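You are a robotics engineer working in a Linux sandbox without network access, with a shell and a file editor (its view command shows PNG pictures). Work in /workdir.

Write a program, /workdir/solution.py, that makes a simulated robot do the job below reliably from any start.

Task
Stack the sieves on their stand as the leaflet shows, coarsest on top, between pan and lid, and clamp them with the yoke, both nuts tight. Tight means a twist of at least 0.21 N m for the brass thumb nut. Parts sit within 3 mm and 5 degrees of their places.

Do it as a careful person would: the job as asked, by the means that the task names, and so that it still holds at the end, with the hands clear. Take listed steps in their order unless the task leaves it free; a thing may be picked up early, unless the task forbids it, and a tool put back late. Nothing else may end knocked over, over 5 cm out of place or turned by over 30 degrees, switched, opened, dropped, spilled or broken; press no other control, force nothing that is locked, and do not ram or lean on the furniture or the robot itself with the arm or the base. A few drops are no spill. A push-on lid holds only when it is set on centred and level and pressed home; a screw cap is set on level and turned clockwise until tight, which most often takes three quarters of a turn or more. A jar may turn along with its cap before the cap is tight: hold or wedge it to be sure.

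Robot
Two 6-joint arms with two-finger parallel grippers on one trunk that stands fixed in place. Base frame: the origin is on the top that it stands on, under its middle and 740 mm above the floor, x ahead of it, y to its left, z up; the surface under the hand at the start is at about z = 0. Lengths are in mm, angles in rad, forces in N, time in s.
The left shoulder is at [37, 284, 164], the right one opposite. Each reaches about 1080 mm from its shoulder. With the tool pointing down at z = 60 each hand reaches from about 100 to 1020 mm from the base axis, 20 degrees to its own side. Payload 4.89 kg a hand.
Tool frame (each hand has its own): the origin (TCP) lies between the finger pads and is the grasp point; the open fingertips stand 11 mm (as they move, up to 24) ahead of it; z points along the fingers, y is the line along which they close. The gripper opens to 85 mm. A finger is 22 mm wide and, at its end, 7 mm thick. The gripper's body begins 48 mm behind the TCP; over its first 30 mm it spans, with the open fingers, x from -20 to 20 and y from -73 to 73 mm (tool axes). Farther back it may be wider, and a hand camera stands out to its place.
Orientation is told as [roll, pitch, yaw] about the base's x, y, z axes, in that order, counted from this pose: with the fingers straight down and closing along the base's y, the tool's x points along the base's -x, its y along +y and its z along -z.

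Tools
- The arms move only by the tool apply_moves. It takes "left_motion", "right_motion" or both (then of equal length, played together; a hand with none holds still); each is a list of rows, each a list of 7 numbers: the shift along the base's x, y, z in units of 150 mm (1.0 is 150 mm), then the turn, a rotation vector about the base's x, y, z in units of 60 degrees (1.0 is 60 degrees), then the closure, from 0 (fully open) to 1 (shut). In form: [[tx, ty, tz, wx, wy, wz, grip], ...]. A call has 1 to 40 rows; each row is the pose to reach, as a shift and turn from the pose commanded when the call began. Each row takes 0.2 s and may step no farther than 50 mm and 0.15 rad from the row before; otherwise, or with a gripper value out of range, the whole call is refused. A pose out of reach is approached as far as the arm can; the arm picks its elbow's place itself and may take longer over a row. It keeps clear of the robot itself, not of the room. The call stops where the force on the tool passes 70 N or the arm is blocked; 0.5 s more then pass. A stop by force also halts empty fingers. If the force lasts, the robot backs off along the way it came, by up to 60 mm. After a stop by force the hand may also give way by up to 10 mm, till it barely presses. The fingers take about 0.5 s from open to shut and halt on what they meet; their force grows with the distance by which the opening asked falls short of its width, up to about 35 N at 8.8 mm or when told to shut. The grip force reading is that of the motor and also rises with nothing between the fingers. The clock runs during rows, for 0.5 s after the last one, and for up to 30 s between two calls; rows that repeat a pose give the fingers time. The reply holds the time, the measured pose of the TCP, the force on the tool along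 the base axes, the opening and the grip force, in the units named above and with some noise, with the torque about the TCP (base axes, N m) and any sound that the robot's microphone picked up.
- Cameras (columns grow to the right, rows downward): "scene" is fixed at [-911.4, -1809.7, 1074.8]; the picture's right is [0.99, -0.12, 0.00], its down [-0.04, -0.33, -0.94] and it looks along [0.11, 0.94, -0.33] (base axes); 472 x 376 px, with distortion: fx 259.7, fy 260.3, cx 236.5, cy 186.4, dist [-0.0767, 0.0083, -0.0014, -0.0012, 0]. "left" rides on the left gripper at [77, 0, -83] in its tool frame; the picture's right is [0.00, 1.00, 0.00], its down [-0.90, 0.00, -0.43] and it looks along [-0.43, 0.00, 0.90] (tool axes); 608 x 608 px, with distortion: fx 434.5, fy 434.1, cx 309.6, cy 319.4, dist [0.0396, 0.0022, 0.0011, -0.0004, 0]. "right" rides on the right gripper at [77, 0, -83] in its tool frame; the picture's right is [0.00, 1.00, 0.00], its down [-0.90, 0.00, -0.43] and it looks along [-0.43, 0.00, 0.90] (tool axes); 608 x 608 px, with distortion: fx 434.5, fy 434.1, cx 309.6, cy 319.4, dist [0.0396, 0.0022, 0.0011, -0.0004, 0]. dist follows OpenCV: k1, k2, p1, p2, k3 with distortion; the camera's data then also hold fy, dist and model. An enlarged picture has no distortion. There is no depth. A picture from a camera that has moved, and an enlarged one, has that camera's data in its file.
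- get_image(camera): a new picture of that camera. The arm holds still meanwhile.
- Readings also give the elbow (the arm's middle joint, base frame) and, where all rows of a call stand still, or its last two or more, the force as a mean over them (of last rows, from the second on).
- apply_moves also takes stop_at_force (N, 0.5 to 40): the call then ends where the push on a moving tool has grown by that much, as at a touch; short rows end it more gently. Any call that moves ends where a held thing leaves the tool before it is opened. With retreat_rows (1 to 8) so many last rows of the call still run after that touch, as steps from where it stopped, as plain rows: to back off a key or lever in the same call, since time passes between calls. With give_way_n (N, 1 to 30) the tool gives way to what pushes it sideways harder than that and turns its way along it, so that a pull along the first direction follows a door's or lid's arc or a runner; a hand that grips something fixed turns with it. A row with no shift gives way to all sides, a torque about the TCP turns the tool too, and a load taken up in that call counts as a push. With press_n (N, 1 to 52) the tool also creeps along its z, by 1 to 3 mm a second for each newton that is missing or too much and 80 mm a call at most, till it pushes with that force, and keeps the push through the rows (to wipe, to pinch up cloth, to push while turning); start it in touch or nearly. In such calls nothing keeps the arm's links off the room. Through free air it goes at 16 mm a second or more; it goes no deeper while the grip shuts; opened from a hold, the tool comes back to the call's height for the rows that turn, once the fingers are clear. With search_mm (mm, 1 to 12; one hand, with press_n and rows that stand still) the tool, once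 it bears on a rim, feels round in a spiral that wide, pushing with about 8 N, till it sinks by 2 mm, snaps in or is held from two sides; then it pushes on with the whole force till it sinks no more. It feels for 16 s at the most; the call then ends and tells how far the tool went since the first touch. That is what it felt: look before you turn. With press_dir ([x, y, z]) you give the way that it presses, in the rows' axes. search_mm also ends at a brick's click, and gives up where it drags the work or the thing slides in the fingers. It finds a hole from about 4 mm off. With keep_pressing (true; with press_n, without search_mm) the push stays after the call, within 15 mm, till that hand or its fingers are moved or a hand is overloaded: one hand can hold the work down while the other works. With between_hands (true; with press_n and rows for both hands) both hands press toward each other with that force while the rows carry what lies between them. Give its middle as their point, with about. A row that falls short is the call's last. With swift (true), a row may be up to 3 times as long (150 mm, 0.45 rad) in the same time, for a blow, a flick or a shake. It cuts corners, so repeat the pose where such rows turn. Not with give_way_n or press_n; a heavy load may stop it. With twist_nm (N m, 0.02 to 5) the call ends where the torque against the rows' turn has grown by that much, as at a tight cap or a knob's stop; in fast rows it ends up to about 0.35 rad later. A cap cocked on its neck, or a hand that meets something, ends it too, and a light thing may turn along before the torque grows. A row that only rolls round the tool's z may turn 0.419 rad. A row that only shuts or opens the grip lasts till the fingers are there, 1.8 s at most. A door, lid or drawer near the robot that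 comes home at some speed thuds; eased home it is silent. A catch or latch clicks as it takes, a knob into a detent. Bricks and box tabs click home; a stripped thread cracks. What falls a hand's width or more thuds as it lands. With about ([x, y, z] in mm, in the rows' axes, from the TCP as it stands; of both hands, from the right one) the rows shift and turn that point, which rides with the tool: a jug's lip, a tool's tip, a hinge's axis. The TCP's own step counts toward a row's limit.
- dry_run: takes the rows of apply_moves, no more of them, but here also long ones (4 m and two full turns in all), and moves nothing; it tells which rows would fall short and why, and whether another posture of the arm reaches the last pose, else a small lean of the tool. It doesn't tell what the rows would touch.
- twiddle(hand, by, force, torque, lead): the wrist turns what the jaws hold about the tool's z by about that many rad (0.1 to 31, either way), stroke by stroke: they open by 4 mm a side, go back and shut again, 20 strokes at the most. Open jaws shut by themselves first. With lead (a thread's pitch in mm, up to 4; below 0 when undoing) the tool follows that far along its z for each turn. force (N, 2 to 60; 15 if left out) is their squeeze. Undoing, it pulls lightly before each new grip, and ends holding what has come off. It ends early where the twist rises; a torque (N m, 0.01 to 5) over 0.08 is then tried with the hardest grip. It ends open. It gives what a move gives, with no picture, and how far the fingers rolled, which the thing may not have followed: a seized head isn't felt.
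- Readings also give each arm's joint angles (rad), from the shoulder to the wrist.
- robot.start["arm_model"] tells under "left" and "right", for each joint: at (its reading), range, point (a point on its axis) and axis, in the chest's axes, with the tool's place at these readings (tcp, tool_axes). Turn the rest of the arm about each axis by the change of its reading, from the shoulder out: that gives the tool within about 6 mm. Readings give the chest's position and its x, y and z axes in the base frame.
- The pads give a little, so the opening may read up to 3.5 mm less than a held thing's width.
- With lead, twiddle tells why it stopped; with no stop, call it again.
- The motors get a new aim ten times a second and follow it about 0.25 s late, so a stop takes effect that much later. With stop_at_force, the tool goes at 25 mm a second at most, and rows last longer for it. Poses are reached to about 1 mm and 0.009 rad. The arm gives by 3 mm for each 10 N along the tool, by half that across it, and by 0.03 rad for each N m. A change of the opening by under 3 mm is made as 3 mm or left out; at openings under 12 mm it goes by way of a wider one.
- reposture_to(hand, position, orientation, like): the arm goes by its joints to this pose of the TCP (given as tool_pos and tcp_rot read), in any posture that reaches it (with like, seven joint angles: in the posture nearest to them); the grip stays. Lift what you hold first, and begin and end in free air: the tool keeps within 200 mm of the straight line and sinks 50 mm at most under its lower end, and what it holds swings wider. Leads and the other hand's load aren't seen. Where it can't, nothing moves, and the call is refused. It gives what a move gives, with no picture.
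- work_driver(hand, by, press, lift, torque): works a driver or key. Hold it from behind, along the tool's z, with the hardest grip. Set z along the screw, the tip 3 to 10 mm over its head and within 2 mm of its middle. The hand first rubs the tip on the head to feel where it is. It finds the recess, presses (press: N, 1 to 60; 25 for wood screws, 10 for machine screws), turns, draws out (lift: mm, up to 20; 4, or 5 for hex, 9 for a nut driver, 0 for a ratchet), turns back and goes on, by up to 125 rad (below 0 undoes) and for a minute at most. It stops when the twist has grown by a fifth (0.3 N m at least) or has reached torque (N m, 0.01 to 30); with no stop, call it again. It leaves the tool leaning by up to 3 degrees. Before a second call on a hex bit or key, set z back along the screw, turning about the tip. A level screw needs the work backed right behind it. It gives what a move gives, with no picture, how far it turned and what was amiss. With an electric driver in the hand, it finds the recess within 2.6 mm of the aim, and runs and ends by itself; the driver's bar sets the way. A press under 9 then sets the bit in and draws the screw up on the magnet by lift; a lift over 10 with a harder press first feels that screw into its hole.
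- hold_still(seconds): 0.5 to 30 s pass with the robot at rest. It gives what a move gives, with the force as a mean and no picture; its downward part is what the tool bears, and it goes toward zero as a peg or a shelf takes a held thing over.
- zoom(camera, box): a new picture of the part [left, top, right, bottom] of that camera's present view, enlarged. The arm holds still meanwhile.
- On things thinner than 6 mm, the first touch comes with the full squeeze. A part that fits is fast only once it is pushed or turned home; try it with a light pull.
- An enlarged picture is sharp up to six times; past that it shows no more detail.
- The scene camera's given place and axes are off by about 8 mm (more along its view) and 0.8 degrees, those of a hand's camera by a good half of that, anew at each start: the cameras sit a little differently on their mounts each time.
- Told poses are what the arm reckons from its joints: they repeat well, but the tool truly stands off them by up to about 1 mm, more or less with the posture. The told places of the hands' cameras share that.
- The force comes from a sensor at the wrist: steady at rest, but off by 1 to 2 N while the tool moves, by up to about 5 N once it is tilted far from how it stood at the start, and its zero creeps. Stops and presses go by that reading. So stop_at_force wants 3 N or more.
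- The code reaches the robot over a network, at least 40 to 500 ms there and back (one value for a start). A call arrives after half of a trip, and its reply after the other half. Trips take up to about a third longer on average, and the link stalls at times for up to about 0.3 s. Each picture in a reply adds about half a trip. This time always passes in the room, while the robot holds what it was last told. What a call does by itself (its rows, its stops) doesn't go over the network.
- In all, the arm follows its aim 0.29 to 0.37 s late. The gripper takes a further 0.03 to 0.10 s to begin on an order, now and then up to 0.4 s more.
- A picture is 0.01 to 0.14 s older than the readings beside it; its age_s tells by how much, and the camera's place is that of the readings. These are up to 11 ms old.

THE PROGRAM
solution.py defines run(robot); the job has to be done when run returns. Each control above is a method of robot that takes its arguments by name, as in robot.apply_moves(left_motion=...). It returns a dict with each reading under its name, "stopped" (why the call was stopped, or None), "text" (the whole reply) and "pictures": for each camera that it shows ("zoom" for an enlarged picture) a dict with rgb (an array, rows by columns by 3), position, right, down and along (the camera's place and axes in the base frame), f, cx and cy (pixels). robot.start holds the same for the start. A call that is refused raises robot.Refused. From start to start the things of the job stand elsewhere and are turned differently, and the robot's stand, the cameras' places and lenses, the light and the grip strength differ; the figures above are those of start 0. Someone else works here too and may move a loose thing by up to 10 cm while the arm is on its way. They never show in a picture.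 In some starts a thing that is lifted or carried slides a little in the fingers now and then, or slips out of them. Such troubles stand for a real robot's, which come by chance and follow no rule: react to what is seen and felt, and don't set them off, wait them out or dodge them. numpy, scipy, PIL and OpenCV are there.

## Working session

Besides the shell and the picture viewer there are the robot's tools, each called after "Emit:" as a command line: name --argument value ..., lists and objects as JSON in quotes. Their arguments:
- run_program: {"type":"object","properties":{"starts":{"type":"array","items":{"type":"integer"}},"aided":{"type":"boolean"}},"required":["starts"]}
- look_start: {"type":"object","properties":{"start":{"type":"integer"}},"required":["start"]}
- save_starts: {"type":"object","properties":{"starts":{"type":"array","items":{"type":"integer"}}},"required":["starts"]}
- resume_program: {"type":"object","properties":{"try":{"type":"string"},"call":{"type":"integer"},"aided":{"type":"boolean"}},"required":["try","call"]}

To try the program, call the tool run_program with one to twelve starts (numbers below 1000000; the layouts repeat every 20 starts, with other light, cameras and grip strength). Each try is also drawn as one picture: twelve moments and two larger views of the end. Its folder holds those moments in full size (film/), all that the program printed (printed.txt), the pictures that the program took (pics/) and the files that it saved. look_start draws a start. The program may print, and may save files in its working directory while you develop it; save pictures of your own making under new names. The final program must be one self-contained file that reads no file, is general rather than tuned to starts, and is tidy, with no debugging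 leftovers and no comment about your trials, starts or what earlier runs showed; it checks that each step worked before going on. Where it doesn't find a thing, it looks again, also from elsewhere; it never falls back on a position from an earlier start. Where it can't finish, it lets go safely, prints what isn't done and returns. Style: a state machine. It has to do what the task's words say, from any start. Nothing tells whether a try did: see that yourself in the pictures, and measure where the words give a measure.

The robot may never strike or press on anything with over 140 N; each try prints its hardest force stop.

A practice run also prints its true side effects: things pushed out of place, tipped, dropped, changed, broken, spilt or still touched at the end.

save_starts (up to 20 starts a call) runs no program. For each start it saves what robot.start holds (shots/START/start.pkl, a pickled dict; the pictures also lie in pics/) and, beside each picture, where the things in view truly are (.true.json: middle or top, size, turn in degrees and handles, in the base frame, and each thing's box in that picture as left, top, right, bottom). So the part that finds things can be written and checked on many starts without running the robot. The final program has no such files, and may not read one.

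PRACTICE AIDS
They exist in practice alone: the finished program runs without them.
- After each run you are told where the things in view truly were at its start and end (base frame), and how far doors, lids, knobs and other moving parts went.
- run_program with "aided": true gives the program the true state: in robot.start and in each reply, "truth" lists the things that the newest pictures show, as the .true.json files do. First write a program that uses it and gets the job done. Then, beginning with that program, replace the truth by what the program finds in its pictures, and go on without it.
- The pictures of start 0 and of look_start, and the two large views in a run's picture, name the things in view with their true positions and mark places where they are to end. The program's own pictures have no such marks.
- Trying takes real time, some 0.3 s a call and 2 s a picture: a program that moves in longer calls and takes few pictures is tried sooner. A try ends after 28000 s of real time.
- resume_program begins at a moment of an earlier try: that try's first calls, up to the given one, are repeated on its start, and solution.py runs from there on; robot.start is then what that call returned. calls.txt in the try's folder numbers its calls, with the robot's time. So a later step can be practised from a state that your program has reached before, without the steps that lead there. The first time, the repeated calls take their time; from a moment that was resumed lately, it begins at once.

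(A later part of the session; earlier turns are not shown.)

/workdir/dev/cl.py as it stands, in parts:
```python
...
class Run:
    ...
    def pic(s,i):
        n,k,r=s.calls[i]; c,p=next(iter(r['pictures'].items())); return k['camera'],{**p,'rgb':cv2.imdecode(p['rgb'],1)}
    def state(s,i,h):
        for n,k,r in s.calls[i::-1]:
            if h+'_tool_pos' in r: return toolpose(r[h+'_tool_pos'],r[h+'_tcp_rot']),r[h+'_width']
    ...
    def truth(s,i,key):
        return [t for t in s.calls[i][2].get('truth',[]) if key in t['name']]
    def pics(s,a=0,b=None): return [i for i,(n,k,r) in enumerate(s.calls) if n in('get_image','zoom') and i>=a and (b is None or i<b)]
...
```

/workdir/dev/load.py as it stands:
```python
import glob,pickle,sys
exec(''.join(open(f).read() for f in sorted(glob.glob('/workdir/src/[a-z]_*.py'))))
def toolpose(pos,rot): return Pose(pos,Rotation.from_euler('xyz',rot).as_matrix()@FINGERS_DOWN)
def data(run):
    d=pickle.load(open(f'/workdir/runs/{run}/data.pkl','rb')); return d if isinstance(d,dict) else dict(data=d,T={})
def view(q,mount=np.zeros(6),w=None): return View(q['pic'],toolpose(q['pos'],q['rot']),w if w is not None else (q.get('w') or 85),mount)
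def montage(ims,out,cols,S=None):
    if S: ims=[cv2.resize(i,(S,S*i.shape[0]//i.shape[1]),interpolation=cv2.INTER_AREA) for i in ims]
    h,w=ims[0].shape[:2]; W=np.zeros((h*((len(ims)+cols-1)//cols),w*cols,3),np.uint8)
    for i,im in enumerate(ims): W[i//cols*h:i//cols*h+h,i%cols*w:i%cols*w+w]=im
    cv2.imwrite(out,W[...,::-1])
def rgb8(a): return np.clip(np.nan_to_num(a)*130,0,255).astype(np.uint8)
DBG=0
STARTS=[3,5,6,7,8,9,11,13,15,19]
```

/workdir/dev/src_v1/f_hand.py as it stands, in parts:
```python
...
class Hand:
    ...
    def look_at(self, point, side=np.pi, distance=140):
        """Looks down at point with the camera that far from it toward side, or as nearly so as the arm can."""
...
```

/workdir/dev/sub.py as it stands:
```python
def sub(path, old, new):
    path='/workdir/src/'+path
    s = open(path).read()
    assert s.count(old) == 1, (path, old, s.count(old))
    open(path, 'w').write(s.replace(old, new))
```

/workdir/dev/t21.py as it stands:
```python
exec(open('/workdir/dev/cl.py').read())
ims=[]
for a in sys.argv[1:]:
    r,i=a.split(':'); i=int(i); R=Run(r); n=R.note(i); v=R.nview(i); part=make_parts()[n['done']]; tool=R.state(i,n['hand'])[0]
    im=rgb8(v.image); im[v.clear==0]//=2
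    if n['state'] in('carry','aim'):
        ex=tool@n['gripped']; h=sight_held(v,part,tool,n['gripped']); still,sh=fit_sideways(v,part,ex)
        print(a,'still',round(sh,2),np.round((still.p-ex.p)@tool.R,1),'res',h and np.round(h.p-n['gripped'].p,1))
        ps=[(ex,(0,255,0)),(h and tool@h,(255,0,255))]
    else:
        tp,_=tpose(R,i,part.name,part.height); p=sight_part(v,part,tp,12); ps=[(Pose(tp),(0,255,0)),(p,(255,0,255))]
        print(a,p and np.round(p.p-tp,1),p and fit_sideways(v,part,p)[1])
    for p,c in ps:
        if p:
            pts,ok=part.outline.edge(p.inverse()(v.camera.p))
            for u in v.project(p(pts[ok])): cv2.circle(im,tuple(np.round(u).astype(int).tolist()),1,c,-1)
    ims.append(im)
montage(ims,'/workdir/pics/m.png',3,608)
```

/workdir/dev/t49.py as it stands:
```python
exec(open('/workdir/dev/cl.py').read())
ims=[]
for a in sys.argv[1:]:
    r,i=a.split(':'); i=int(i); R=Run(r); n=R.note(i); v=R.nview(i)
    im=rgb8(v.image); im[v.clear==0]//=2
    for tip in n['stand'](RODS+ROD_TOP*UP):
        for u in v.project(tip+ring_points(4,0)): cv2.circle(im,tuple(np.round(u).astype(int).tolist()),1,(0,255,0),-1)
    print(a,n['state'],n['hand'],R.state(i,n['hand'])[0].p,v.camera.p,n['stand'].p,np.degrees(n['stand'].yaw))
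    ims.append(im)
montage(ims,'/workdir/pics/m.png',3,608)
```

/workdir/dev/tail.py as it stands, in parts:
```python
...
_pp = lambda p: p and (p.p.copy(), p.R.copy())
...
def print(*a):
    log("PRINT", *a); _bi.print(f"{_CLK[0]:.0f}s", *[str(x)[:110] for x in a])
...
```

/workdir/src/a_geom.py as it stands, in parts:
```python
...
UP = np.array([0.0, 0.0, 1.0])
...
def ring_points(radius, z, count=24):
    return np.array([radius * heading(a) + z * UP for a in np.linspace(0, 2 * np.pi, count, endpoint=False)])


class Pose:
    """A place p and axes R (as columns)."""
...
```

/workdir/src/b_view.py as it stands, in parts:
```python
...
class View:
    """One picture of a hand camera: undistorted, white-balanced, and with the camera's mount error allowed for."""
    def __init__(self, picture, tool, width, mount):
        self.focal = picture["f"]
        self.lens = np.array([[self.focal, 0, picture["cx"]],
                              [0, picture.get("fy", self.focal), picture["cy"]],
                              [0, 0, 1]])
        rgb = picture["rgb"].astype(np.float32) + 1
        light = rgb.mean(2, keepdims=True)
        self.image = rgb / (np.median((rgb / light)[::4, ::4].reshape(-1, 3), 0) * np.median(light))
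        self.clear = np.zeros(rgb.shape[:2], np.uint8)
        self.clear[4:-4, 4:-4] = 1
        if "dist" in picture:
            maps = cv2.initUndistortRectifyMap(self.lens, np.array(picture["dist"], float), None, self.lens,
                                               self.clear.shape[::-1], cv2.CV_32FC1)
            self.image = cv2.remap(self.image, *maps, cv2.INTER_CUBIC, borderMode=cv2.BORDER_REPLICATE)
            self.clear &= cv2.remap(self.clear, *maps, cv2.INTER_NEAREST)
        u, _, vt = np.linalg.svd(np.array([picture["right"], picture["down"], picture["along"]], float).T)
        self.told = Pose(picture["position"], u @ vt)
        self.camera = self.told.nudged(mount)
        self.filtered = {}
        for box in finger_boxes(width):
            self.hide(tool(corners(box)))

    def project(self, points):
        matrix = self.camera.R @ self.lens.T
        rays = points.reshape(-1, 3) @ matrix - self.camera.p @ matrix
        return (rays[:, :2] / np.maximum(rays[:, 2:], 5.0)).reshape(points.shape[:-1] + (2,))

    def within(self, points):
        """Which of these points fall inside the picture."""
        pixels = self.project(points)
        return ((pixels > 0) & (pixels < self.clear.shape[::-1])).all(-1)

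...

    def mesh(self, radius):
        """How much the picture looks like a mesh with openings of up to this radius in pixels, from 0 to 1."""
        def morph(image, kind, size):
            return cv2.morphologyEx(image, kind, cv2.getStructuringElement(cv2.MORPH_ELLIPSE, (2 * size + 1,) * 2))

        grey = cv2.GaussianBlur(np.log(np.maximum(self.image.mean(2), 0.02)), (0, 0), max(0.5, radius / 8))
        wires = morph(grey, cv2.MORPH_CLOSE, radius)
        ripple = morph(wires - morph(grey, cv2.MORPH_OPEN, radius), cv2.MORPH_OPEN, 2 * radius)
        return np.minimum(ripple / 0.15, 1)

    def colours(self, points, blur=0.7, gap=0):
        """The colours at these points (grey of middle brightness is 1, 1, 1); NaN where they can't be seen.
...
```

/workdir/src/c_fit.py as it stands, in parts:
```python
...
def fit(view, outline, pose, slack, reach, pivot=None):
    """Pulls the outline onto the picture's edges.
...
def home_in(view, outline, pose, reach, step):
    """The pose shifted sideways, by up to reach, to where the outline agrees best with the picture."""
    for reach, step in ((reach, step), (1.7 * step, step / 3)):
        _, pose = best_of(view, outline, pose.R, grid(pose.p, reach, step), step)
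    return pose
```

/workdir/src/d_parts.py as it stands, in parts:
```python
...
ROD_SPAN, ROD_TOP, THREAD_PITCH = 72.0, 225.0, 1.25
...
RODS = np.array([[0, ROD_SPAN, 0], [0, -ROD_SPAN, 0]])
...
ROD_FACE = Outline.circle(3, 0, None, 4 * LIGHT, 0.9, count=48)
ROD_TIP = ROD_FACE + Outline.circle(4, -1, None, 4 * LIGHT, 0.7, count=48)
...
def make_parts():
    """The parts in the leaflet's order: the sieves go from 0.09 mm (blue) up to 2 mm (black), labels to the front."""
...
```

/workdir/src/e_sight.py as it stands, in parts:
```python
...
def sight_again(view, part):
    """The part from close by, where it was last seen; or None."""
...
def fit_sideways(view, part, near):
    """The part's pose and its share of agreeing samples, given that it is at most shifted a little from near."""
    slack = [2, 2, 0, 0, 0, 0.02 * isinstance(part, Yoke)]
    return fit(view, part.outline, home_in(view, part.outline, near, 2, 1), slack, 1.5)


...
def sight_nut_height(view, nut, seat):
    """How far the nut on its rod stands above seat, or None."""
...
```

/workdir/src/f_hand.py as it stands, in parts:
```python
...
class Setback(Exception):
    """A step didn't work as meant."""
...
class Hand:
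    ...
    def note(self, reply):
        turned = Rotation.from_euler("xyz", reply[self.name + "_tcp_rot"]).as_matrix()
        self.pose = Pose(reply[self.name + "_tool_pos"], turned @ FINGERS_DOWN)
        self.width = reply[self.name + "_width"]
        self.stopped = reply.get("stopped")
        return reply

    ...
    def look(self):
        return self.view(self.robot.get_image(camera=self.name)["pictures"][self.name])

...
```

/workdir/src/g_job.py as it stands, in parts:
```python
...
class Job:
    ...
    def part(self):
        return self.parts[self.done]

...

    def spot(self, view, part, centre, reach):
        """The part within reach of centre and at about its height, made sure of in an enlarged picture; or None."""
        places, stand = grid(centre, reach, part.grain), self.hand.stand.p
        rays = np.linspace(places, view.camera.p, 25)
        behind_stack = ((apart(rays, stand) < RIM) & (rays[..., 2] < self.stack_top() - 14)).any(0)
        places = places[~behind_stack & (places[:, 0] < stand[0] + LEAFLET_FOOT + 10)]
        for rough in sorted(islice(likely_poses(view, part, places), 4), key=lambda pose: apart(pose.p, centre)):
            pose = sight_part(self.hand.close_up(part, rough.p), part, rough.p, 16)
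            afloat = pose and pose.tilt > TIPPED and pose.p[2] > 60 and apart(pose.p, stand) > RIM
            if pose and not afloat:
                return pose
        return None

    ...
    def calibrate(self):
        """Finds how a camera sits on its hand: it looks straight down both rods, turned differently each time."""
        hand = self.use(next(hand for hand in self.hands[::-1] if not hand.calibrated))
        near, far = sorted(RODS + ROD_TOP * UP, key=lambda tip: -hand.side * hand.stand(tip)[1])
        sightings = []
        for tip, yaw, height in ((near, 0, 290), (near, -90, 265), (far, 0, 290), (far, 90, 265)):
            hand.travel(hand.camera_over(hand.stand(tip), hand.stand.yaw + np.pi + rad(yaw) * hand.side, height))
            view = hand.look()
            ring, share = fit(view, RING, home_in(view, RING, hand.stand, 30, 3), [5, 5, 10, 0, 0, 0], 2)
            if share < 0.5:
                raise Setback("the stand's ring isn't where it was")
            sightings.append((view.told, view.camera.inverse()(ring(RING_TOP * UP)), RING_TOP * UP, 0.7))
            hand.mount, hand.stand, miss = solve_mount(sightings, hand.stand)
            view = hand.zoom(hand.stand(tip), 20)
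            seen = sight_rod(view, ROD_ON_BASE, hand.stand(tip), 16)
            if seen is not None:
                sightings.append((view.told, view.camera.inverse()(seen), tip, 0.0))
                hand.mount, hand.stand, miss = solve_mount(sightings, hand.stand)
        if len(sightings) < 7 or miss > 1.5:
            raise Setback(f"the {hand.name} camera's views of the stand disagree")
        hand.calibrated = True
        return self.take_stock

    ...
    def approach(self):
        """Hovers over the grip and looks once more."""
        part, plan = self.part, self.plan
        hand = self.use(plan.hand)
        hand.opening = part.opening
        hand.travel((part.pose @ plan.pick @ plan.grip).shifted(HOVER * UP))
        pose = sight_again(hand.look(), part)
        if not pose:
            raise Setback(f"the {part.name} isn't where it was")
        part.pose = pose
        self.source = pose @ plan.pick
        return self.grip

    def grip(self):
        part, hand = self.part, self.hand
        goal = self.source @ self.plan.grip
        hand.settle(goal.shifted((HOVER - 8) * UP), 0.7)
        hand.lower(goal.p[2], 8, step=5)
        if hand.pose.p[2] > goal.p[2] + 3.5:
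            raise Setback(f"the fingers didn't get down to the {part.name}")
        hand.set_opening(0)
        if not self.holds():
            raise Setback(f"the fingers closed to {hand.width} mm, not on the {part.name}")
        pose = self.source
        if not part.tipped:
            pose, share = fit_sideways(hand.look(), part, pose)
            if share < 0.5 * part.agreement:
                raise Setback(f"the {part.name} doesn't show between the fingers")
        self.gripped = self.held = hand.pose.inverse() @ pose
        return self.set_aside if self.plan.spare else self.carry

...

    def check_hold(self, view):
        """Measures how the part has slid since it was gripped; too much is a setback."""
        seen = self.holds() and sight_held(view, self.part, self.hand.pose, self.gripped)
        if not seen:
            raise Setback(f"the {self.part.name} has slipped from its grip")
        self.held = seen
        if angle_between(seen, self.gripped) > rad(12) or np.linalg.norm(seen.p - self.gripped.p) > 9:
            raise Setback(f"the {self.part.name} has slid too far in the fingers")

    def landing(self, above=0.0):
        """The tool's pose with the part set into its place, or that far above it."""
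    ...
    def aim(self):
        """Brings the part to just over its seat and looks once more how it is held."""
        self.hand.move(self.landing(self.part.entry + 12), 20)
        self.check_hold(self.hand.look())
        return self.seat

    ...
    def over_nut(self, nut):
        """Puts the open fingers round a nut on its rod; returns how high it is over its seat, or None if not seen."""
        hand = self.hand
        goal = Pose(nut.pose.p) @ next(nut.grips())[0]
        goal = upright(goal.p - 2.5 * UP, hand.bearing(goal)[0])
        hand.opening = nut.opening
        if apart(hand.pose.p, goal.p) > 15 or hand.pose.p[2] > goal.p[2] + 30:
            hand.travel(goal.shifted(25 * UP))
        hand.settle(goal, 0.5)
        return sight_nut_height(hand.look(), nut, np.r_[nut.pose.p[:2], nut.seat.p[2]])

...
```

```bash
cd /workdir && export OMP_NUM_THREADS=1 && python3 dev/t21.py 026_start153:344 026_start153:371 026_start153:340 ; cp pics/m.png pics/m1.png; python3 dev/t49.py 026_start145:293 026_start145:329 026_start145:366
```

```text
026_start153:344 still 0.12 [-1.7 -0.6  0. ] res None
026_start153:371 still 0.11 [-2.2 -3.   0. ] res None
026_start145:293 carry right [274.6 -81.8 263. ] [273.72689276 -87.93831449 371.28023739] [303.98363621 -89.37563818   0.        ] -179.69959506281415
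026_start145:329 carry right [274.6 -81.3 262.8] [272.74968972 -86.47518248 371.08278779] [303.98363621 -89.37563818   0.        ] -179.69959506281415
026_start145:366 carry right [274.7 -81.3 262.9] [272.27950654 -87.99028892 370.96959215] [303.98363621 -89.37563818   0.        ] -179.69959506281415Traceback (most recent call last):
  File "/workdir/dev/t21.py", line 11, in <module>
    tp,_=tpose(R,i,part.name,part.height); p=sight_part(v,part,tp,12); ps=[(Pose(tp),(0,255,0)),(p,(255,0,255))]
    ^^^^
ValueError: not enough values to unpack (expected 2, got 0)
```

View /workdir/pics/m1.png

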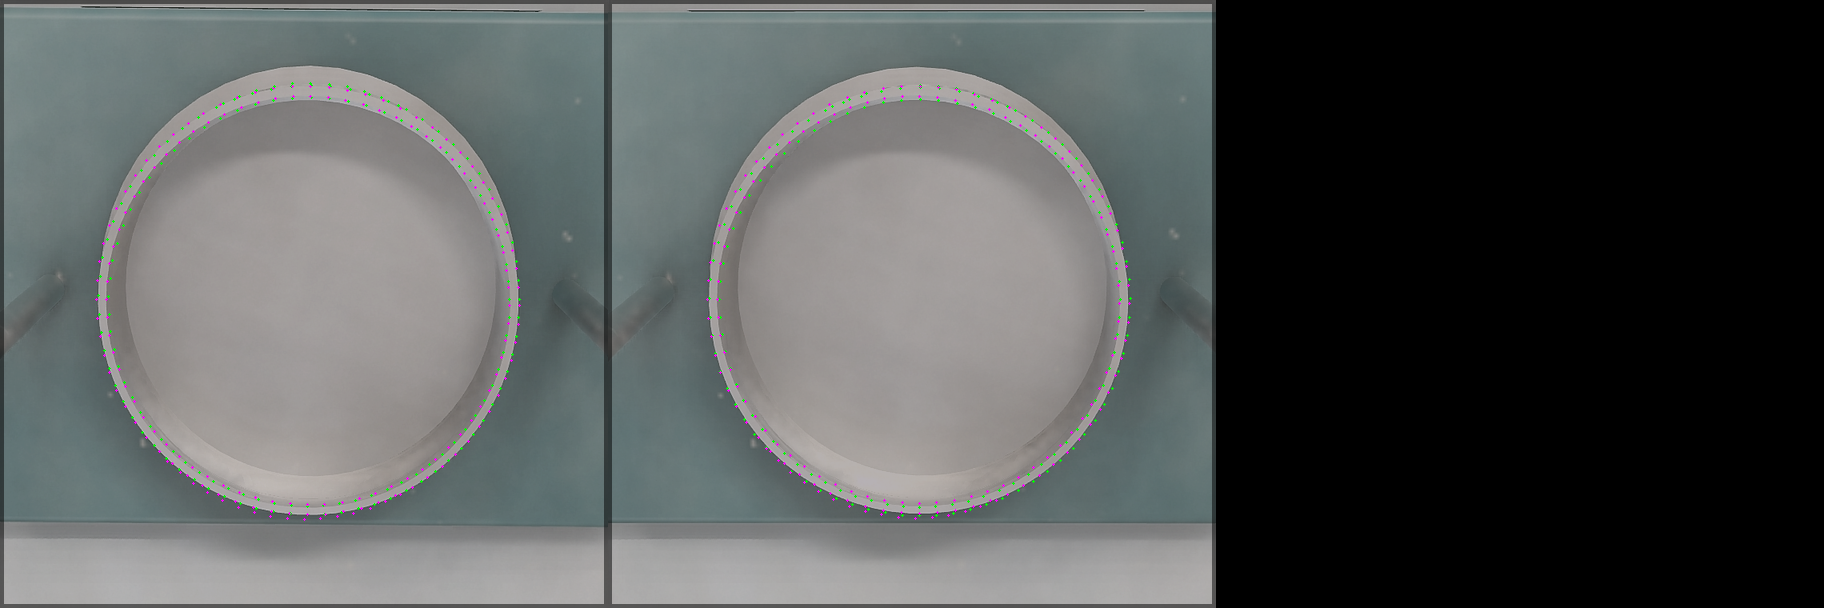

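View /workdir/pics/m.png

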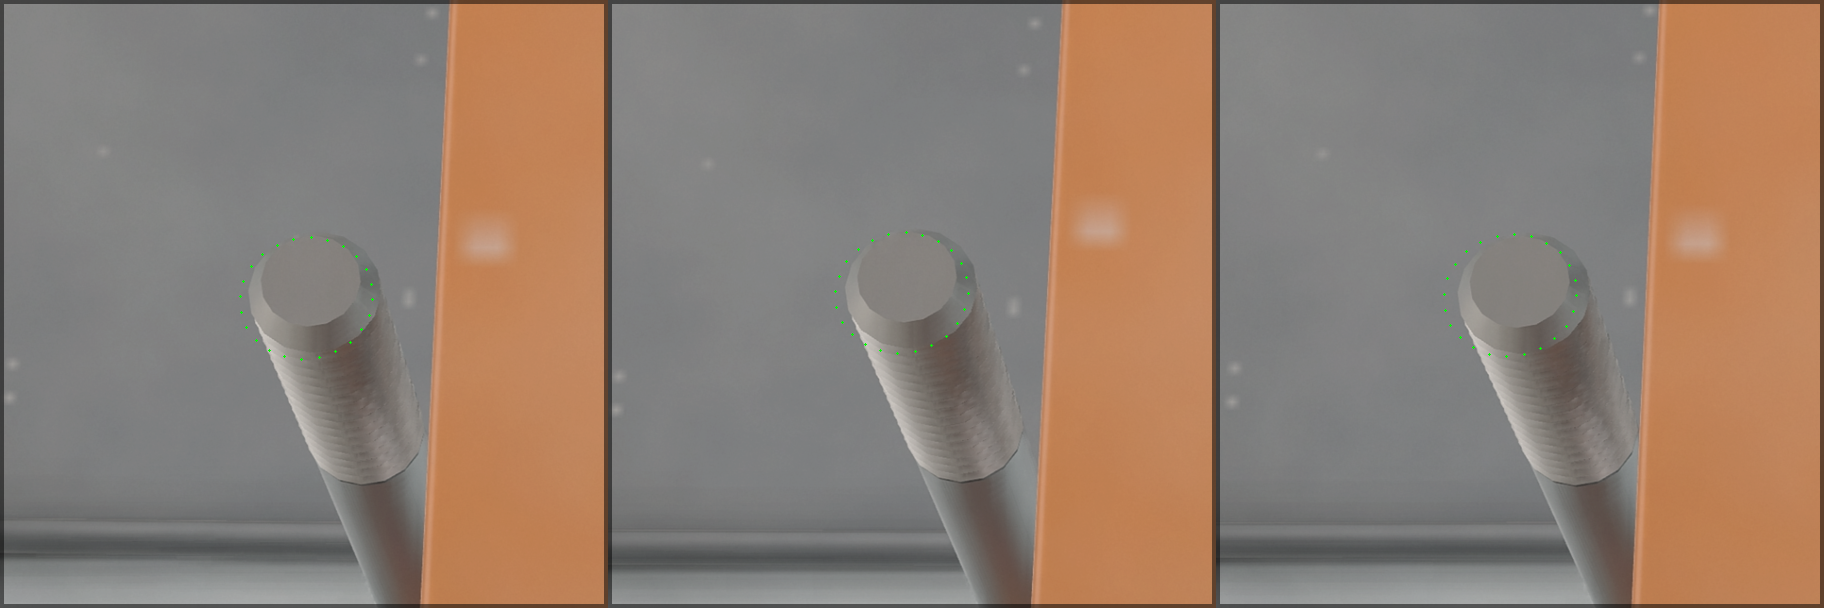

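```bash
cd /workdir && export OMP_NUM_THREADS=1 && python3 dev/t21.py 026_start153:344 026_start153:371 026_start133:$(grep -m1 "CARRY first nut" runs/026_start133/log.txt | sed -E 's/.*#([0-9]+) .*/\1/' | awk '{print $1-3}')
```

```text
026_start153:344 still 0.12 [-1.7 -0.6  0. ] res None
026_start153:371 still 0.11 [-2.2 -3.   0. ] res None
026_start133:367 still 0.95 [ 1.5 -0.2  0.3] res [ 1.5 -0.2  0.3]
```

View /workdir/pics/m.png

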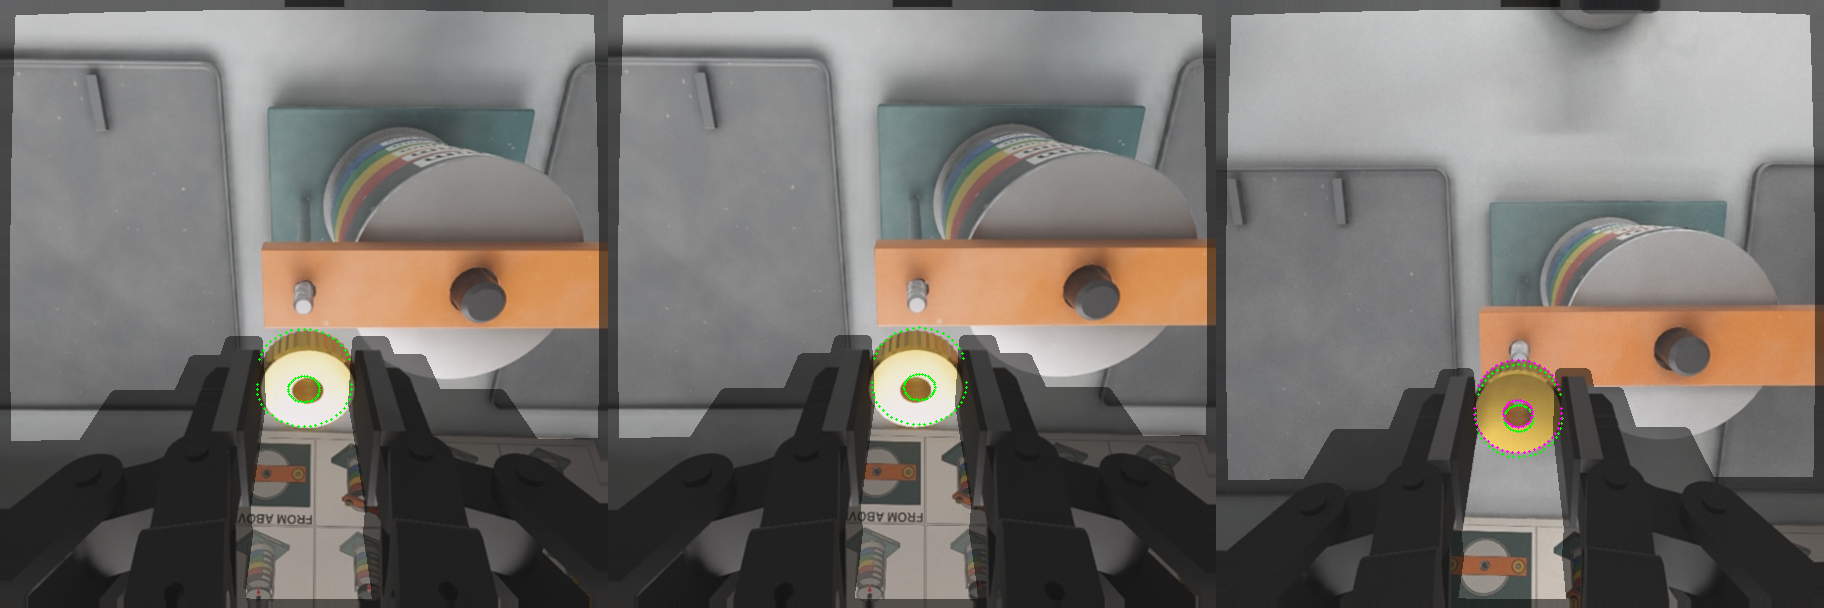

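```bash
cd /workdir && export OMP_NUM_THREADS=1 && cat > dev/t51.py <<'E'
exec(open('/workdir/dev/cl.py').read())
import glob,os
R=Run('026_start153'); h,p=R.pic(344); print(p['rgb'][350:432:5,285].tolist()); print(np.median(p['rgb'].reshape(-1,3),0))
nut=make_parts()[8]
rows=[]
for d in sorted(glob.glob('/workdir/runs/02[156]_*'))+sorted(glob.glob('/workdir/runs/01[679]_*')):
    name=os.path.basename(d)
    try: R=Run(name)
    except Exception: continue
    if not R.notes: continue
    best=[]
    for i in R.pics():
        n=R.notes[i]
        if not n or n['done']<8 or 'state' not in n: continue
        h,p=R.pic(i); rgb=p['rgb']; clip=(rgb.min(2)>225).mean()
        v=None
        for t in R.truth(i,'nut'):
            v=v or R.nview(i)
            pts=np.array(t['centre'],float)+ring_points(8.7,8)
            if not v.within(pts).all(): continue
            px=np.round(v.project(pts)).astype(int).clip(0,607); c=rgb[px[:,1],px[:,0]]
            best.append((int(np.median(c.min(1))),int(np.median(c.max(1))),i,n['state'],round(float(clip),3)))
    best=[b for b in best if b[1]>235]
    best.sort(reverse=True); print(name,len(best),best[:3])
E
python3 dev/t51.py
```

```text
[[155, 129, 63], [229, 208, 138], [253, 246, 196], [252, 249, 205], [253, 251, 213], [252, 251, 218], [253, 251, 224], [252, 251, 227], [252, 250, 231], [253, 251, 238], [253, 251, 240], [253, 253, 243], [253, 252, 244], [253, 252, 245], [255, 253, 247], [161, 150, 127], [120, 110, 94]]
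[139. 140. 130.]
021_start118 5 [(195, 253, 384, 'aim', 0.003), (185, 253, 416, 'carry', 0.019), (182, 247, 380, 'carry', 0.002)]
021_start119 7 [(212, 255, 325, 'carry', 0.097), (203, 255, 357, 'grip', 0.042), (201, 255, 329, 'aim', 0.068)]
021_start120 0 []
021_start121 7 [(164, 255, 431, 'aim', 0.001), (160, 255, 427, 'carry', 0.001), (158, 254, 423, 'grip', 0.0)]
021_start122 7 [(131, 255, 350, 'aim', 0.0), (123, 250, 377, 'grip', 0.0), (122, 249, 346, 'carry', 0.0)]
021_start123 1 [(129, 237, 394, 'find', 0.0)]
021_start124 0 []
021_start125 0 []
021_start126 8 [(179, 255, 317, 'grip', 0.0), (151, 252, 380, 'aim', 0.016), (147, 249, 357, 'find', 0.0)]
021_start127 0 []
021_start128 3 [(185, 255, 326, 'carry', 0.005), (170, 240, 330, 'aim', 0.0), (99, 239, 353, 'approach', 0.0)]
021_start129 8 [(186, 255, 463, 'carry', 0.135), (175, 255, 467, 'aim', 0.129), (161, 255, 429, 'aim', 0.036)]
025_start125 1 [(95, 244, 611, 'approach', 0.0)]
025_start130 4 [(120, 255, 318, 'grip', 0.0), (106, 255, 310, 'find', 0.0), (103, 246, 347, 'find', 0.0)]
025_start131 6 [(197, 255, 386, 'carry', 0.057), (189, 251, 390, 'aim', 0.014), (180, 255, 419, 'grip', 0.025)]
025_start132 2 [(99, 242, 389, 'carry', 0.019), (92, 237, 345, 'approach', 0.0)]
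025_start133 0 []
025_start134 0 []
025_start135 0 []
025_start136 4 [(173, 255, 420, 'carry', 0.038), (164, 254, 424, 'aim', 0.0), (127, 242, 457, 'aim', 0.021)]
025_start137 0 []
025_start138 0 []
025_start139 6 [(174, 255, 333, 'aim', 0.027), (168, 251, 361, 'grip', 0.0), (159, 242, 329, 'carry', 0.0)]
025_start145 0 []
026_start133 2 [(101, 254, 354, 'find', 0.0), (93, 255, 395, 'find', 0.0)]
026_start145 0 []
026_start153 34 [(240, 255, 398, 'carry', 0.018), (234, 255, 479, 'carry', 0.016), (232, 255, 534, 'carry', 0.016)]
026_start165 5 [(237, 255, 371, 'aim', 0.022), (219, 238, 367, 'carry', 0.008), (204, 241, 363, 'grip', 0.0)]
016_start100 0 []
016_start101 1 [(124, 240, 685, 'carry', 0.0)]
016_start102 1 [(138, 240, 323, 'aim', 0.0)]
016_start104 6 [(223, 255, 336, 'aim', 0.059), (216, 254, 332, 'carry', 0.044), (209, 255, 379, 'aim', 0.049)]
016_start105 0 []
016_start109 0 []
017_start103 6 [(193, 248, 457, 'carry', 0.02), (191, 250, 461, 'aim', 0.022), (187, 255, 428, 'aim', 0.012)]
017_start106 8 [(177, 255, 319, 'grip', 0.009), (159, 255, 327, 'aim', 0.0), (154, 252, 323, 'carry', 0.0)]
017_start107 0 []
017_start108 6 [(164, 255, 341, 'aim', 0.001), (154, 247, 337, 'carry', 0.0), (122, 251, 372, 'grip', 0.0)]
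017_start110 4 [(136, 242, 421, 'grip', 0.0), (113, 242, 425, 'carry', 0.0), (104, 243, 456, 'carry', 0.018)]
017_start111 0 []
017_start112 0 []
017_start113 0 []
017_start114 1 [(104, 244, 350, 'carry', 0.0)]
017_start115 0 []
017_start116 0 []
017_start117 0 []
019_start106 15 [(175, 255, 406, 'recheck', 0.041), (174, 255, 543, 'recheck', 0.036), (155, 254, 318, 'grip', 0.007)]
019_start107 2 [(109, 242, 594, 'recheck', 0.001), (106, 236, 662, 'recheck', 0.0)]
019_start116 12 [(171, 253, 781, 'find', 0.009), (119, 239, 442, 'recheck', 0.011), (118, 242, 553, 'recheck', 0.014)]
```

```bash
cd /workdir && export OMP_NUM_THREADS=1 && cat > dev/t52.py <<'E'
exec(open('/workdir/dev/cl.py').read())
import glob,os
nut=make_parts()[8]
def white(p):
    rgb=p['rgb'].astype(np.float32)+1; light=rgb.mean(2,keepdims=True)
    return 256/(np.median((rgb/light)[::4,::4].reshape(-1,3),0)*np.median(light))
names='021_start118 021_start119 021_start126 021_start128 021_start129 025_start131 025_start136 025_start139 026_start153 026_start165 016_start104 017_start103 017_start106'.split()
for name in names:
    R=Run(name); cnt=0
    for i in R.pics():
        n=R.notes[i]
        if not n or n['done']<8 or n['state'] not in('grip','carry','aim','approach','run_down','tighten') or R.calls[i][0]!='get_image': continue
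        n=R.note(i); v=R.nview(i); W=white(R.pic(i)[1]); tool=R.state(i,n['hand'])[0]
        if n['state'] in('carry','aim'): pose=tool@n['gripped']
        elif n['state'] in('grip','approach'): pose=n['pose']
        else:
            t=R.truth(i,'nut')
            if not t: continue
            t=min(t,key=lambda x:np.linalg.norm(x['centre']-tool.p)); pose=Pose([tool.p[0],tool.p[1],t['centre'][2]-8])
        c=np.nanmedian(v.colours(pose(nut.skin)),0)/W
        if not c[2]>0.68: continue
        cnt+=1
        if cnt>5: break
        p0,s0=fit_sideways(v,nut,pose)
        v2=R.nview(i); burnt=(v2.image[...,:2]>0.88*W[:2]).all(2); v2.image[burnt,2]=np.minimum(v2.image[burnt,2],0.55*W[2])
        p1,s1=fit_sideways(v2,nut,pose)
        v3=R.nview(i); lab=cv2.connectedComponents(np.uint8(burnt))[1]; u,w=np.clip(v3.project(pose(nut.skin)),0,607).astype(int).T
        m=np.isin(lab,lab[w,u])&burnt; v3.image[m,2]=np.minimum(v3.image[m,2],0.55*W[2])
        p2,s2=fit_sideways(v3,nut,pose)
        print(name,i,n['state'],np.round(c,2),'burnt',round(burnt.mean(),3),'| plain',round(s0,2),np.round(p0.p-pose.p,1),'| all',round(s1,2),np.round(p1.p-pose.p,1),'| patch',round(s2,2),np.round(p2.p-pose.p,1))
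E
python3 dev/t52.py
```

```text
021_start118 380 carry [0.94 0.98 0.77] burnt 0.009 | plain 0.51 [-2.2  1.2  0. ] | all 0.56 [-2.4  0.9  0. ] | patch 0.56 [-2.4  0.9  0. ]
021_start118 384 aim [0.98 0.99 0.81] burnt 0.011 | plain 0.45 [-2.1  0.3 -0. ] | all 0.55 [-2.5  0.4 -0. ] | patch 0.55 [-2.5  0.4 -0. ]
021_start118 408 approach [0.96 0.98 0.7 ] burnt 0.007 | plain 0.88 [0.3 0.  0. ] | all 0.94 [0.2 0.  0. ] | patch 0.94 [0.2 0.  0. ]
021_start118 412 grip [0.91 0.95 0.74] burnt 0.009 | plain 0.83 [-0.7  0.6  0. ] | all 0.86 [-0.7  0.5  0. ] | patch 0.86 [-0.7  0.5  0. ]
021_start118 416 carry [0.97 0.99 0.73] burnt 0.027 | plain 0.71 [ 0.2 -0.3 -0. ] | all 0.92 [ 0.  -0.3 -0. ] | patch 0.92 [ 0.  -0.3 -0. ]
021_start119 325 carry [1.  1.  0.8] burnt 0.114 | plain 0.49 [ 0.9 -1.1  0. ] | all 0.92 [ 0.8 -0.9  0. ] | patch 0.95 [ 0.8 -0.9 -0. ]
021_start119 329 aim [1.   1.   0.76] burnt 0.085 | plain 0.67 [ 0.9 -0.6 -0. ] | all 0.98 [ 0.8 -0.6 -0. ] | patch 0.98 [ 0.7 -0.6 -0. ]
021_start119 357 grip [1.   1.   0.79] burnt 0.063 | plain 0.75 [ 0.1 -0.4  0. ] | all 1.0 [-0.1 -0.4  0. ] | patch 1.0 [-0.1 -0.4  0. ]
021_start119 361 carry [1.  1.  0.7] burnt 0.104 | plain 0.8 [0.2 0.  0. ] | all 1.0 [0.2 0.  0. ] | patch 1.0 [0.2 0.  0. ]
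021_start126 317 grip [1.   0.98 0.73] burnt 0.022 | plain 0.79 [-0.2 -0.3  0. ] | all 0.97 [-0.4 -0.2  0. ] | patch 0.97 [-0.4 -0.2  0. ]
021_start128 326 carry [1.   0.98 0.75] burnt 0.019 | plain 0.85 [-0.6  0.4  0. ] | all 0.99 [-0.7  0.5  0. ] | patch 0.99 [-0.7  0.5  0. ]
021_start128 330 aim [0.94 0.88 0.68] burnt 0.006 | plain 0.77 [-0.3  0.3 -0. ] | all 0.65 [-0.5  0.7  0. ] | patch 0.65 [-0.4  0.7  0. ]
021_start129 463 carry [1.   1.   0.74] burnt 0.181 | plain 0.58 [ 0.5 -0.3 -0. ] | all 0.92 [ 0.3 -0.3  0. ] | patch 0.95 [ 0.3 -0.3  0. ]
021_start129 467 aim [1.   1.   0.71] burnt 0.163 | plain 0.71 [0.2 0.2 0. ] | all 0.89 [0.  0.2 0. ] | patch 0.92 [0.  0.2 0. ]
025_start131 386 carry [1.   0.97 0.77] burnt 0.077 | plain 0.55 [0.2 0.4 0. ] | all 0.97 [0.1 0.5 0. ] | patch 0.97 [0.1 0.5 0. ]
025_start131 390 aim [0.98 0.94 0.73] burnt 0.039 | plain 0.58 [ 0.5  0.5 -0. ] | all 0.97 [ 0.3  0.7 -0. ] | patch 0.97 [ 0.3  0.7 -0. ]
025_start131 419 grip [1.   0.95 0.72] burnt 0.054 | plain 0.78 [-0.5 -0.3  0. ] | all 1.0 [-0.6 -0.3  0. ] | patch 1.0 [-0.6 -0.3  0. ]
025_start131 423 carry [0.9  0.87 0.69] burnt 0.021 | plain 0.43 [ 0.2 -0.4  0. ] | all 0.69 [ 0.1 -0.4  0. ] | patch 0.66 [ 0.1 -0.4 -0. ]
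025_start131 427 aim [0.91 0.88 0.7 ] burnt 0.023 | plain 0.59 [ 0.2 -0.3  0. ] | all 0.86 [-0.2 -0.  -0. ] | patch 0.73 [-0.1 -0.   0. ]
025_start136 420 carry [1.   1.   0.72] burnt 0.064 | plain 0.66 [-0.6 -0.3 -0. ] | all 0.98 [-0.6 -0.3 -0. ] | patch 0.98 [-0.6 -0.3 -0. ]
025_start139 333 aim [1.   0.97 0.7 ] burnt 0.047 | plain 0.92 [0.7 0.9 0. ] | all 1.0 [0.6 0.9 0. ] | patch 1.0 [0.6 0.9 0. ]
025_start139 361 grip [0.99 0.93 0.69] burnt 0.01 | plain 0.74 [-0.7 -0.5  0. ] | all 0.86 [-0.7 -0.5  0. ] | patch 0.86 [-0.7 -0.5  0. ]
026_start153 344 carry [0.99 0.98 0.88] burnt 0.021 | plain 0.12 [ 1.7 -0.6  0. ] | all 0.98 [ 0.4  1.  -0. ] | patch 0.98 [ 0.4  1.  -0. ]
026_start153 371 carry [0.99 0.98 0.86] burnt 0.02 | plain 0.11 [ 2.2 -3.  -0. ] | all 0.98 [ 0.9 -1.  -0. ] | patch 0.98 [ 0.9 -1.  -0. ]
026_start153 398 carry [1.   1.   0.93] burnt 0.026 | plain 0.07 [ 2.1 -2.8  0. ] | all 0.97 [ 1.7  0.9 -0. ] | patch 0.97 [ 1.7  0.9 -0. ]
026_start153 425 carry [1.   1.   0.92] burnt 0.025 | plain 0.21 [4.9 0.9 0. ] | all 0.98 [0.2 0.7 0. ] | patch 0.98 [0.2 0.7 0. ]
026_start153 452 carry [0.99 0.98 0.88] burnt 0.02 | plain 0.26 [ 1.6 -0.6  0. ] | all 0.97 [ 1.4 -0.6  0. ] | patch 0.97 [ 1.4 -0.6  0. ]
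026_start165 363 grip [0.94 0.94 0.79] burnt 0.011 | plain 0.59 [-0.1  0.3  0. ] | all 0.95 [-0.2  0.3  0. ] | patch 0.95 [-0.2  0.3  0. ]
026_start165 367 carry [0.92 0.93 0.85] burnt 0.018 | plain 0.26 [-0.1  0.4  0. ] | all 0.78 [-0.2  0.4 -0. ] | patch 0.78 [-0.2  0.4 -0. ]
026_start165 371 aim [1.   1.   0.93] burnt 0.026 | plain 0.29 [0.4 0.3 0. ] | all 0.92 [0.2 0.3 0. ] | patch 0.95 [0.3 0.3 0. ]
016_start104 332 carry [1.   0.99 0.85] burnt 0.062 | plain 0.45 [-0.8 -0.5  0. ] | all 0.95 [-0.8 -0.5  0. ] | patch 0.95 [-0.8 -0.5  0. ]
016_start104 336 aim [1.   1.   0.87] burnt 0.074 | plain 0.64 [-0.7 -0.4  0. ] | all 0.98 [-0.9 -0.3 -0. ] | patch 0.98 [-0.9 -0.3 -0. ]
016_start104 371 grip [1.   0.97 0.81] burnt 0.015 | plain 0.87 [-0.3  0.3  0. ] | all 0.96 [-0.5  0.2  0. ] | patch 0.96 [-0.5  0.2  0. ]
016_start104 375 carry [1.   0.95 0.78] burnt 0.051 | plain 0.71 [ 0.2 -0.7 -0. ] | all 0.85 [ 0.  -0.6 -0. ] | patch 0.85 [ 0.  -0.6 -0. ]
016_start104 379 aim [1.   1.   0.82] burnt 0.064 | plain 0.9 [-0.  -0.2 -0. ] | all 0.9 [-0.1 -0.2  0. ] | patch 0.9 [-0.1 -0.2  0. ]
017_start103 428 aim [1.   0.99 0.72] burnt 0.023 | plain 0.74 [0.5 0.6 0. ] | all 0.98 [0.4 0.6 0. ] | patch 0.98 [0.4 0.6 0. ]
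017_start103 453 grip [0.97 0.95 0.73] burnt 0.012 | plain 0.82 [-0.1 -1.1  0. ] | all 0.98 [-0.3 -1.2  0. ] | patch 0.98 [-0.3 -1.2  0. ]
017_start103 457 carry [0.97 0.96 0.75] burnt 0.031 | plain 0.61 [-0.3  0.1 -0. ] | all 0.94 [-0.5  0.1  0. ] | patch 0.94 [-0.5  0.1  0. ]
017_start103 461 aim [0.98 0.96 0.75] burnt 0.031 | plain 0.75 [-0.2  0.1  0. ] | all 0.92 [-0.3  0.2  0. ] | patch 0.92 [-0.3  0.2  0. ]
017_start106 319 grip [1.   0.95 0.68] burnt 0.023 | plain 1.0 [ 0.8 -0.1  0. ] | all 1.0 [ 0.7 -0.1  0. ] | patch 1.0 [ 0.7 -0.1  0. ]
```

```bash
cd /workdir && export OMP_NUM_THREADS=1 && cat > /tmp/e.py <<'E'
exec(open('/workdir/dev/sub.py').read())
sub('b_view.py','''        self.image = rgb / (np.median((rgb / light)[::4, ::4].reshape(-1, 3), 0) * np.median(light))
''','''        grey = np.median((rgb / light)[::4, ::4].reshape(-1, 3), 0) * np.median(light)
        self.image, self.white = rgb / grey, 256 / grey
''')
sub('b_view.py','''    def mesh(self, radius):''','''    def mend_glare(self, brass):
        """If a reflection has burnt out these points on brass, paints the burnt-out parts of the picture yellow."""
        if (self.colours(brass)[:, 2] > 0.68 * self.white[2]).mean() > 0.3:
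            burnt = (self.image > 0.85 * self.white)[..., :2].all(2)
            self.image[burnt, 2] = np.minimum(self.image[burnt, 2], 0.55 * self.white[2])
            self.filtered = {}

    def mesh(self, radius):''')
sub('g_job.py','''    def spot(self, view, part, centre, reach):''','''    def look_at(self, part, pose):
        """A picture in which to measure the part that is at about this pose."""
        view = self.hand.look()
        if isinstance(part, Nut):
            view.mend_glare(pose(part.skin))
        return view

    def spot(self, view, part, centre, reach):''')
sub('g_job.py','''sight_again(hand.look(), part)''','''sight_again(self.look_at(part, part.pose), part)''')
sub('g_job.py','''fit_sideways(hand.look(), part, pose)''','''fit_sideways(self.look_at(part, pose), part, pose)''')
sub('g_job.py','''    def check_hold(self, view):
        """Measures how the part has slid since it was gripped; too much is a setback."""
''','''    def check_hold(self):
        """Measures how the part has slid since it was gripped; too much is a setback. Returns the picture."""
        view = self.look_at(self.part, self.hand.pose @ self.held)
''')
sub('g_job.py','''            raise Setback(f"the {self.part.name} has slid too far in the fingers")
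''','''            raise Setback(f"the {self.part.name} has slid too far in the fingers")
        return view
''')
sub('g_job.py','''        view = hand.look()
        self.check_hold(view)
''','''        view = self.check_hold()
''')
sub('g_job.py','''self.check_hold(self.hand.look())''','''self.check_hold()''')
sub('g_job.py','''sight_nut_height(hand.look(), nut,''','''sight_nut_height(self.look_at(nut, nut.pose), nut,''')
E
python3 /tmp/e.py; cat > dev/t53.py <<'E'
exec(open('/workdir/dev/cl.py').read())
import glob,os
D=[]
for d in sorted(glob.glob('/workdir/runs/02[0156]_*'))+sorted(glob.glob('/workdir/runs/01[679]_*')):
    name=os.path.basename(d)
    try: R=Run(name)
    except Exception: continue
    if not R.notes: continue
    for i in R.pics():
        n=R.notes[i]
        if not n or n.get('state')!='carry' or R.calls[i][0]!='zoom': continue
        n=R.note(i); v=R.nview(i); tips=n['stand'](RODS+ROD_TOP*UP); tip=tips[np.linalg.norm(v.project(tips)-304,axis=1).argmin()]
        if np.linalg.norm(v.project(tip)-304)>100: continue
        tool,w=R.state(i,n['hand']); h,p=R.pic(i)
        D.append(dict(name=name,i=i,done=n['done'],pic=p,tool=_pp(tool) if 0 else (tool.p,tool.R),w=w,mount=n['mount'],tip=tip))
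pickle.dump(D,open('/workdir/dev/rods.pkl','wb')); print(len(D))
E
python3 dev/t53.py; cat > dev/t54.py <<'E'
exec(open('/workdir/dev/cl.py').read())
D=pickle.load(open('/workdir/dev/rods.pkl','rb'))
rows=[]
for k,d in enumerate(D):
    v=View(d['pic'],Pose(*d['tool']),d['w'],d['mount'])
    pose,share=fit(v,ROD_TIP+ROD_FACE,home_in(v,ROD_TIP,Pose(d['tip']),3,0.6),[1,1,0,0,0,0],0.3)
    c=v.colours(pose(np.vstack([ring_points(r,0) for r in(0.8,1.6,2.3)]))).mean(1)
    rows.append((round(share,2),round(float(np.linalg.norm(pose.p-d['tip'])),1),round(float(np.std(c)/np.mean(c)),3),d['done'],k,d['name']))
for r in sorted(rows)[:25]: print(r)
print()
for r in sorted(rows,key=lambda r:-r[1])[:15]: print(r)
print()
for r in sorted(rows,key=lambda r:-r[2])[:15]: print(r)
E
python3 dev/t54.py
```

```text
124
(np.float64(0.69), 4.7, 0.12, 7, 74, '026_start145')
(np.float64(0.72), 4.4, 0.128, 7, 75, '026_start145')
(np.float64(0.77), 1.0, 0.005, 7, 76, '026_start145')
(np.float64(0.82), 0.6, 0.004, 7, 3, '020_start111')
(np.float64(0.83), 0.1, 0.005, 7, 98, '017_start111')
(np.float64(0.83), 0.9, 0.009, 7, 80, '026_start165')
(np.float64(0.85), 0.7, 0.007, 7, 107, '017_start114')
(np.float64(0.87), 0.1, 0.006, 7, 31, '021_start127')
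(np.float64(0.87), 0.3, 0.009, 7, 122, '019_start116')
(np.float64(0.88), 0.6, 0.009, 7, 116, '017_start117')
(np.float64(0.89), 0.2, 0.007, 7, 71, '026_start133')
(np.float64(0.89), 0.2, 0.007, 7, 92, '017_start108')
(np.float64(0.89), 0.3, 0.006, 7, 79, '026_start153')
(np.float64(0.9), 0.3, 0.008, 7, 4, '020_start116')
(np.float64(0.9), 0.5, 0.008, 7, 110, '017_start115')
(np.float64(0.91), 0.2, 0.006, 7, 119, '019_start106')
(np.float64(0.91), 0.4, 0.007, 7, 63, '025_start138')
(np.float64(0.91), 0.8, 0.01, 7, 60, '025_start137')
(np.float64(0.92), 0.2, 0.006, 7, 66, '025_start139')
(np.float64(0.92), 0.3, 0.01, 7, 83, '017_start103')
(np.float64(0.92), 0.3, 0.01, 7, 120, '019_start107')
(np.float64(0.92), 0.4, 0.011, 7, 16, '021_start121')
(np.float64(0.92), 0.5, 0.009, 7, 34, '021_start128')
(np.float64(0.92), 0.6, 0.011, 7, 48, '025_start132')
(np.float64(0.93), 0.5, 0.008, 7, 22, '021_start123')

(np.float64(0.69), 4.7, 0.12, 7, 74, '026_start145')
(np.float64(0.72), 4.4, 0.128, 7, 75, '026_start145')
(np.float64(0.94), 1.0, 0.009, 7, 57, '025_start136')
(np.float64(0.77), 1.0, 0.005, 7, 76, '026_start145')
(np.float64(1.0), 0.9, 0.007, 8, 14, '021_start120')
(np.float64(0.97), 0.9, 0.009, 7, 45, '025_start131')
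(np.float64(0.83), 0.9, 0.009, 7, 80, '026_start165')
(np.float64(1.0), 0.8, 0.011, 9, 15, '021_start120')
(np.float64(0.91), 0.8, 0.01, 7, 60, '025_start137')
(np.float64(1.0), 0.7, 0.006, 9, 2, '020_start107')
(np.float64(0.93), 0.7, 0.008, 7, 51, '025_start134')
(np.float64(1.0), 0.7, 0.007, 8, 58, '025_start136')
(np.float64(0.98), 0.7, 0.006, 8, 77, '026_start145')
(np.float64(0.85), 0.7, 0.007, 7, 107, '017_start114')
(np.float64(0.82), 0.6, 0.004, 7, 3, '020_start111')

(np.float64(0.72), 4.4, 0.128, 7, 75, '026_start145')
(np.float64(0.69), 4.7, 0.12, 7, 74, '026_start145')
(np.float64(0.97), 0.2, 0.015, 9, 85, '017_start103')
(np.float64(0.99), 0.3, 0.014, 8, 72, '026_start133')
(np.float64(0.99), 0.2, 0.014, 8, 105, '017_start113')
(np.float64(1.0), 0.2, 0.013, 9, 24, '021_start123')
(np.float64(0.99), 0.2, 0.013, 9, 56, '025_start135')
(np.float64(1.0), 0.4, 0.013, 9, 82, '026_start165')
(np.float64(0.99), 0.1, 0.013, 8, 99, '017_start111')
(np.float64(0.99), 0.4, 0.012, 9, 9, '021_start118')
(np.float64(0.94), 0.4, 0.012, 7, 25, '021_start124')
(np.float64(0.97), 0.1, 0.012, 9, 65, '025_start138')
(np.float64(0.97), 0.3, 0.012, 9, 106, '017_start113')
(np.float64(0.99), 0.4, 0.012, 9, 118, '017_start117')
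(np.float64(0.99), 0.2, 0.011, 8, 1, '020_start107')
```

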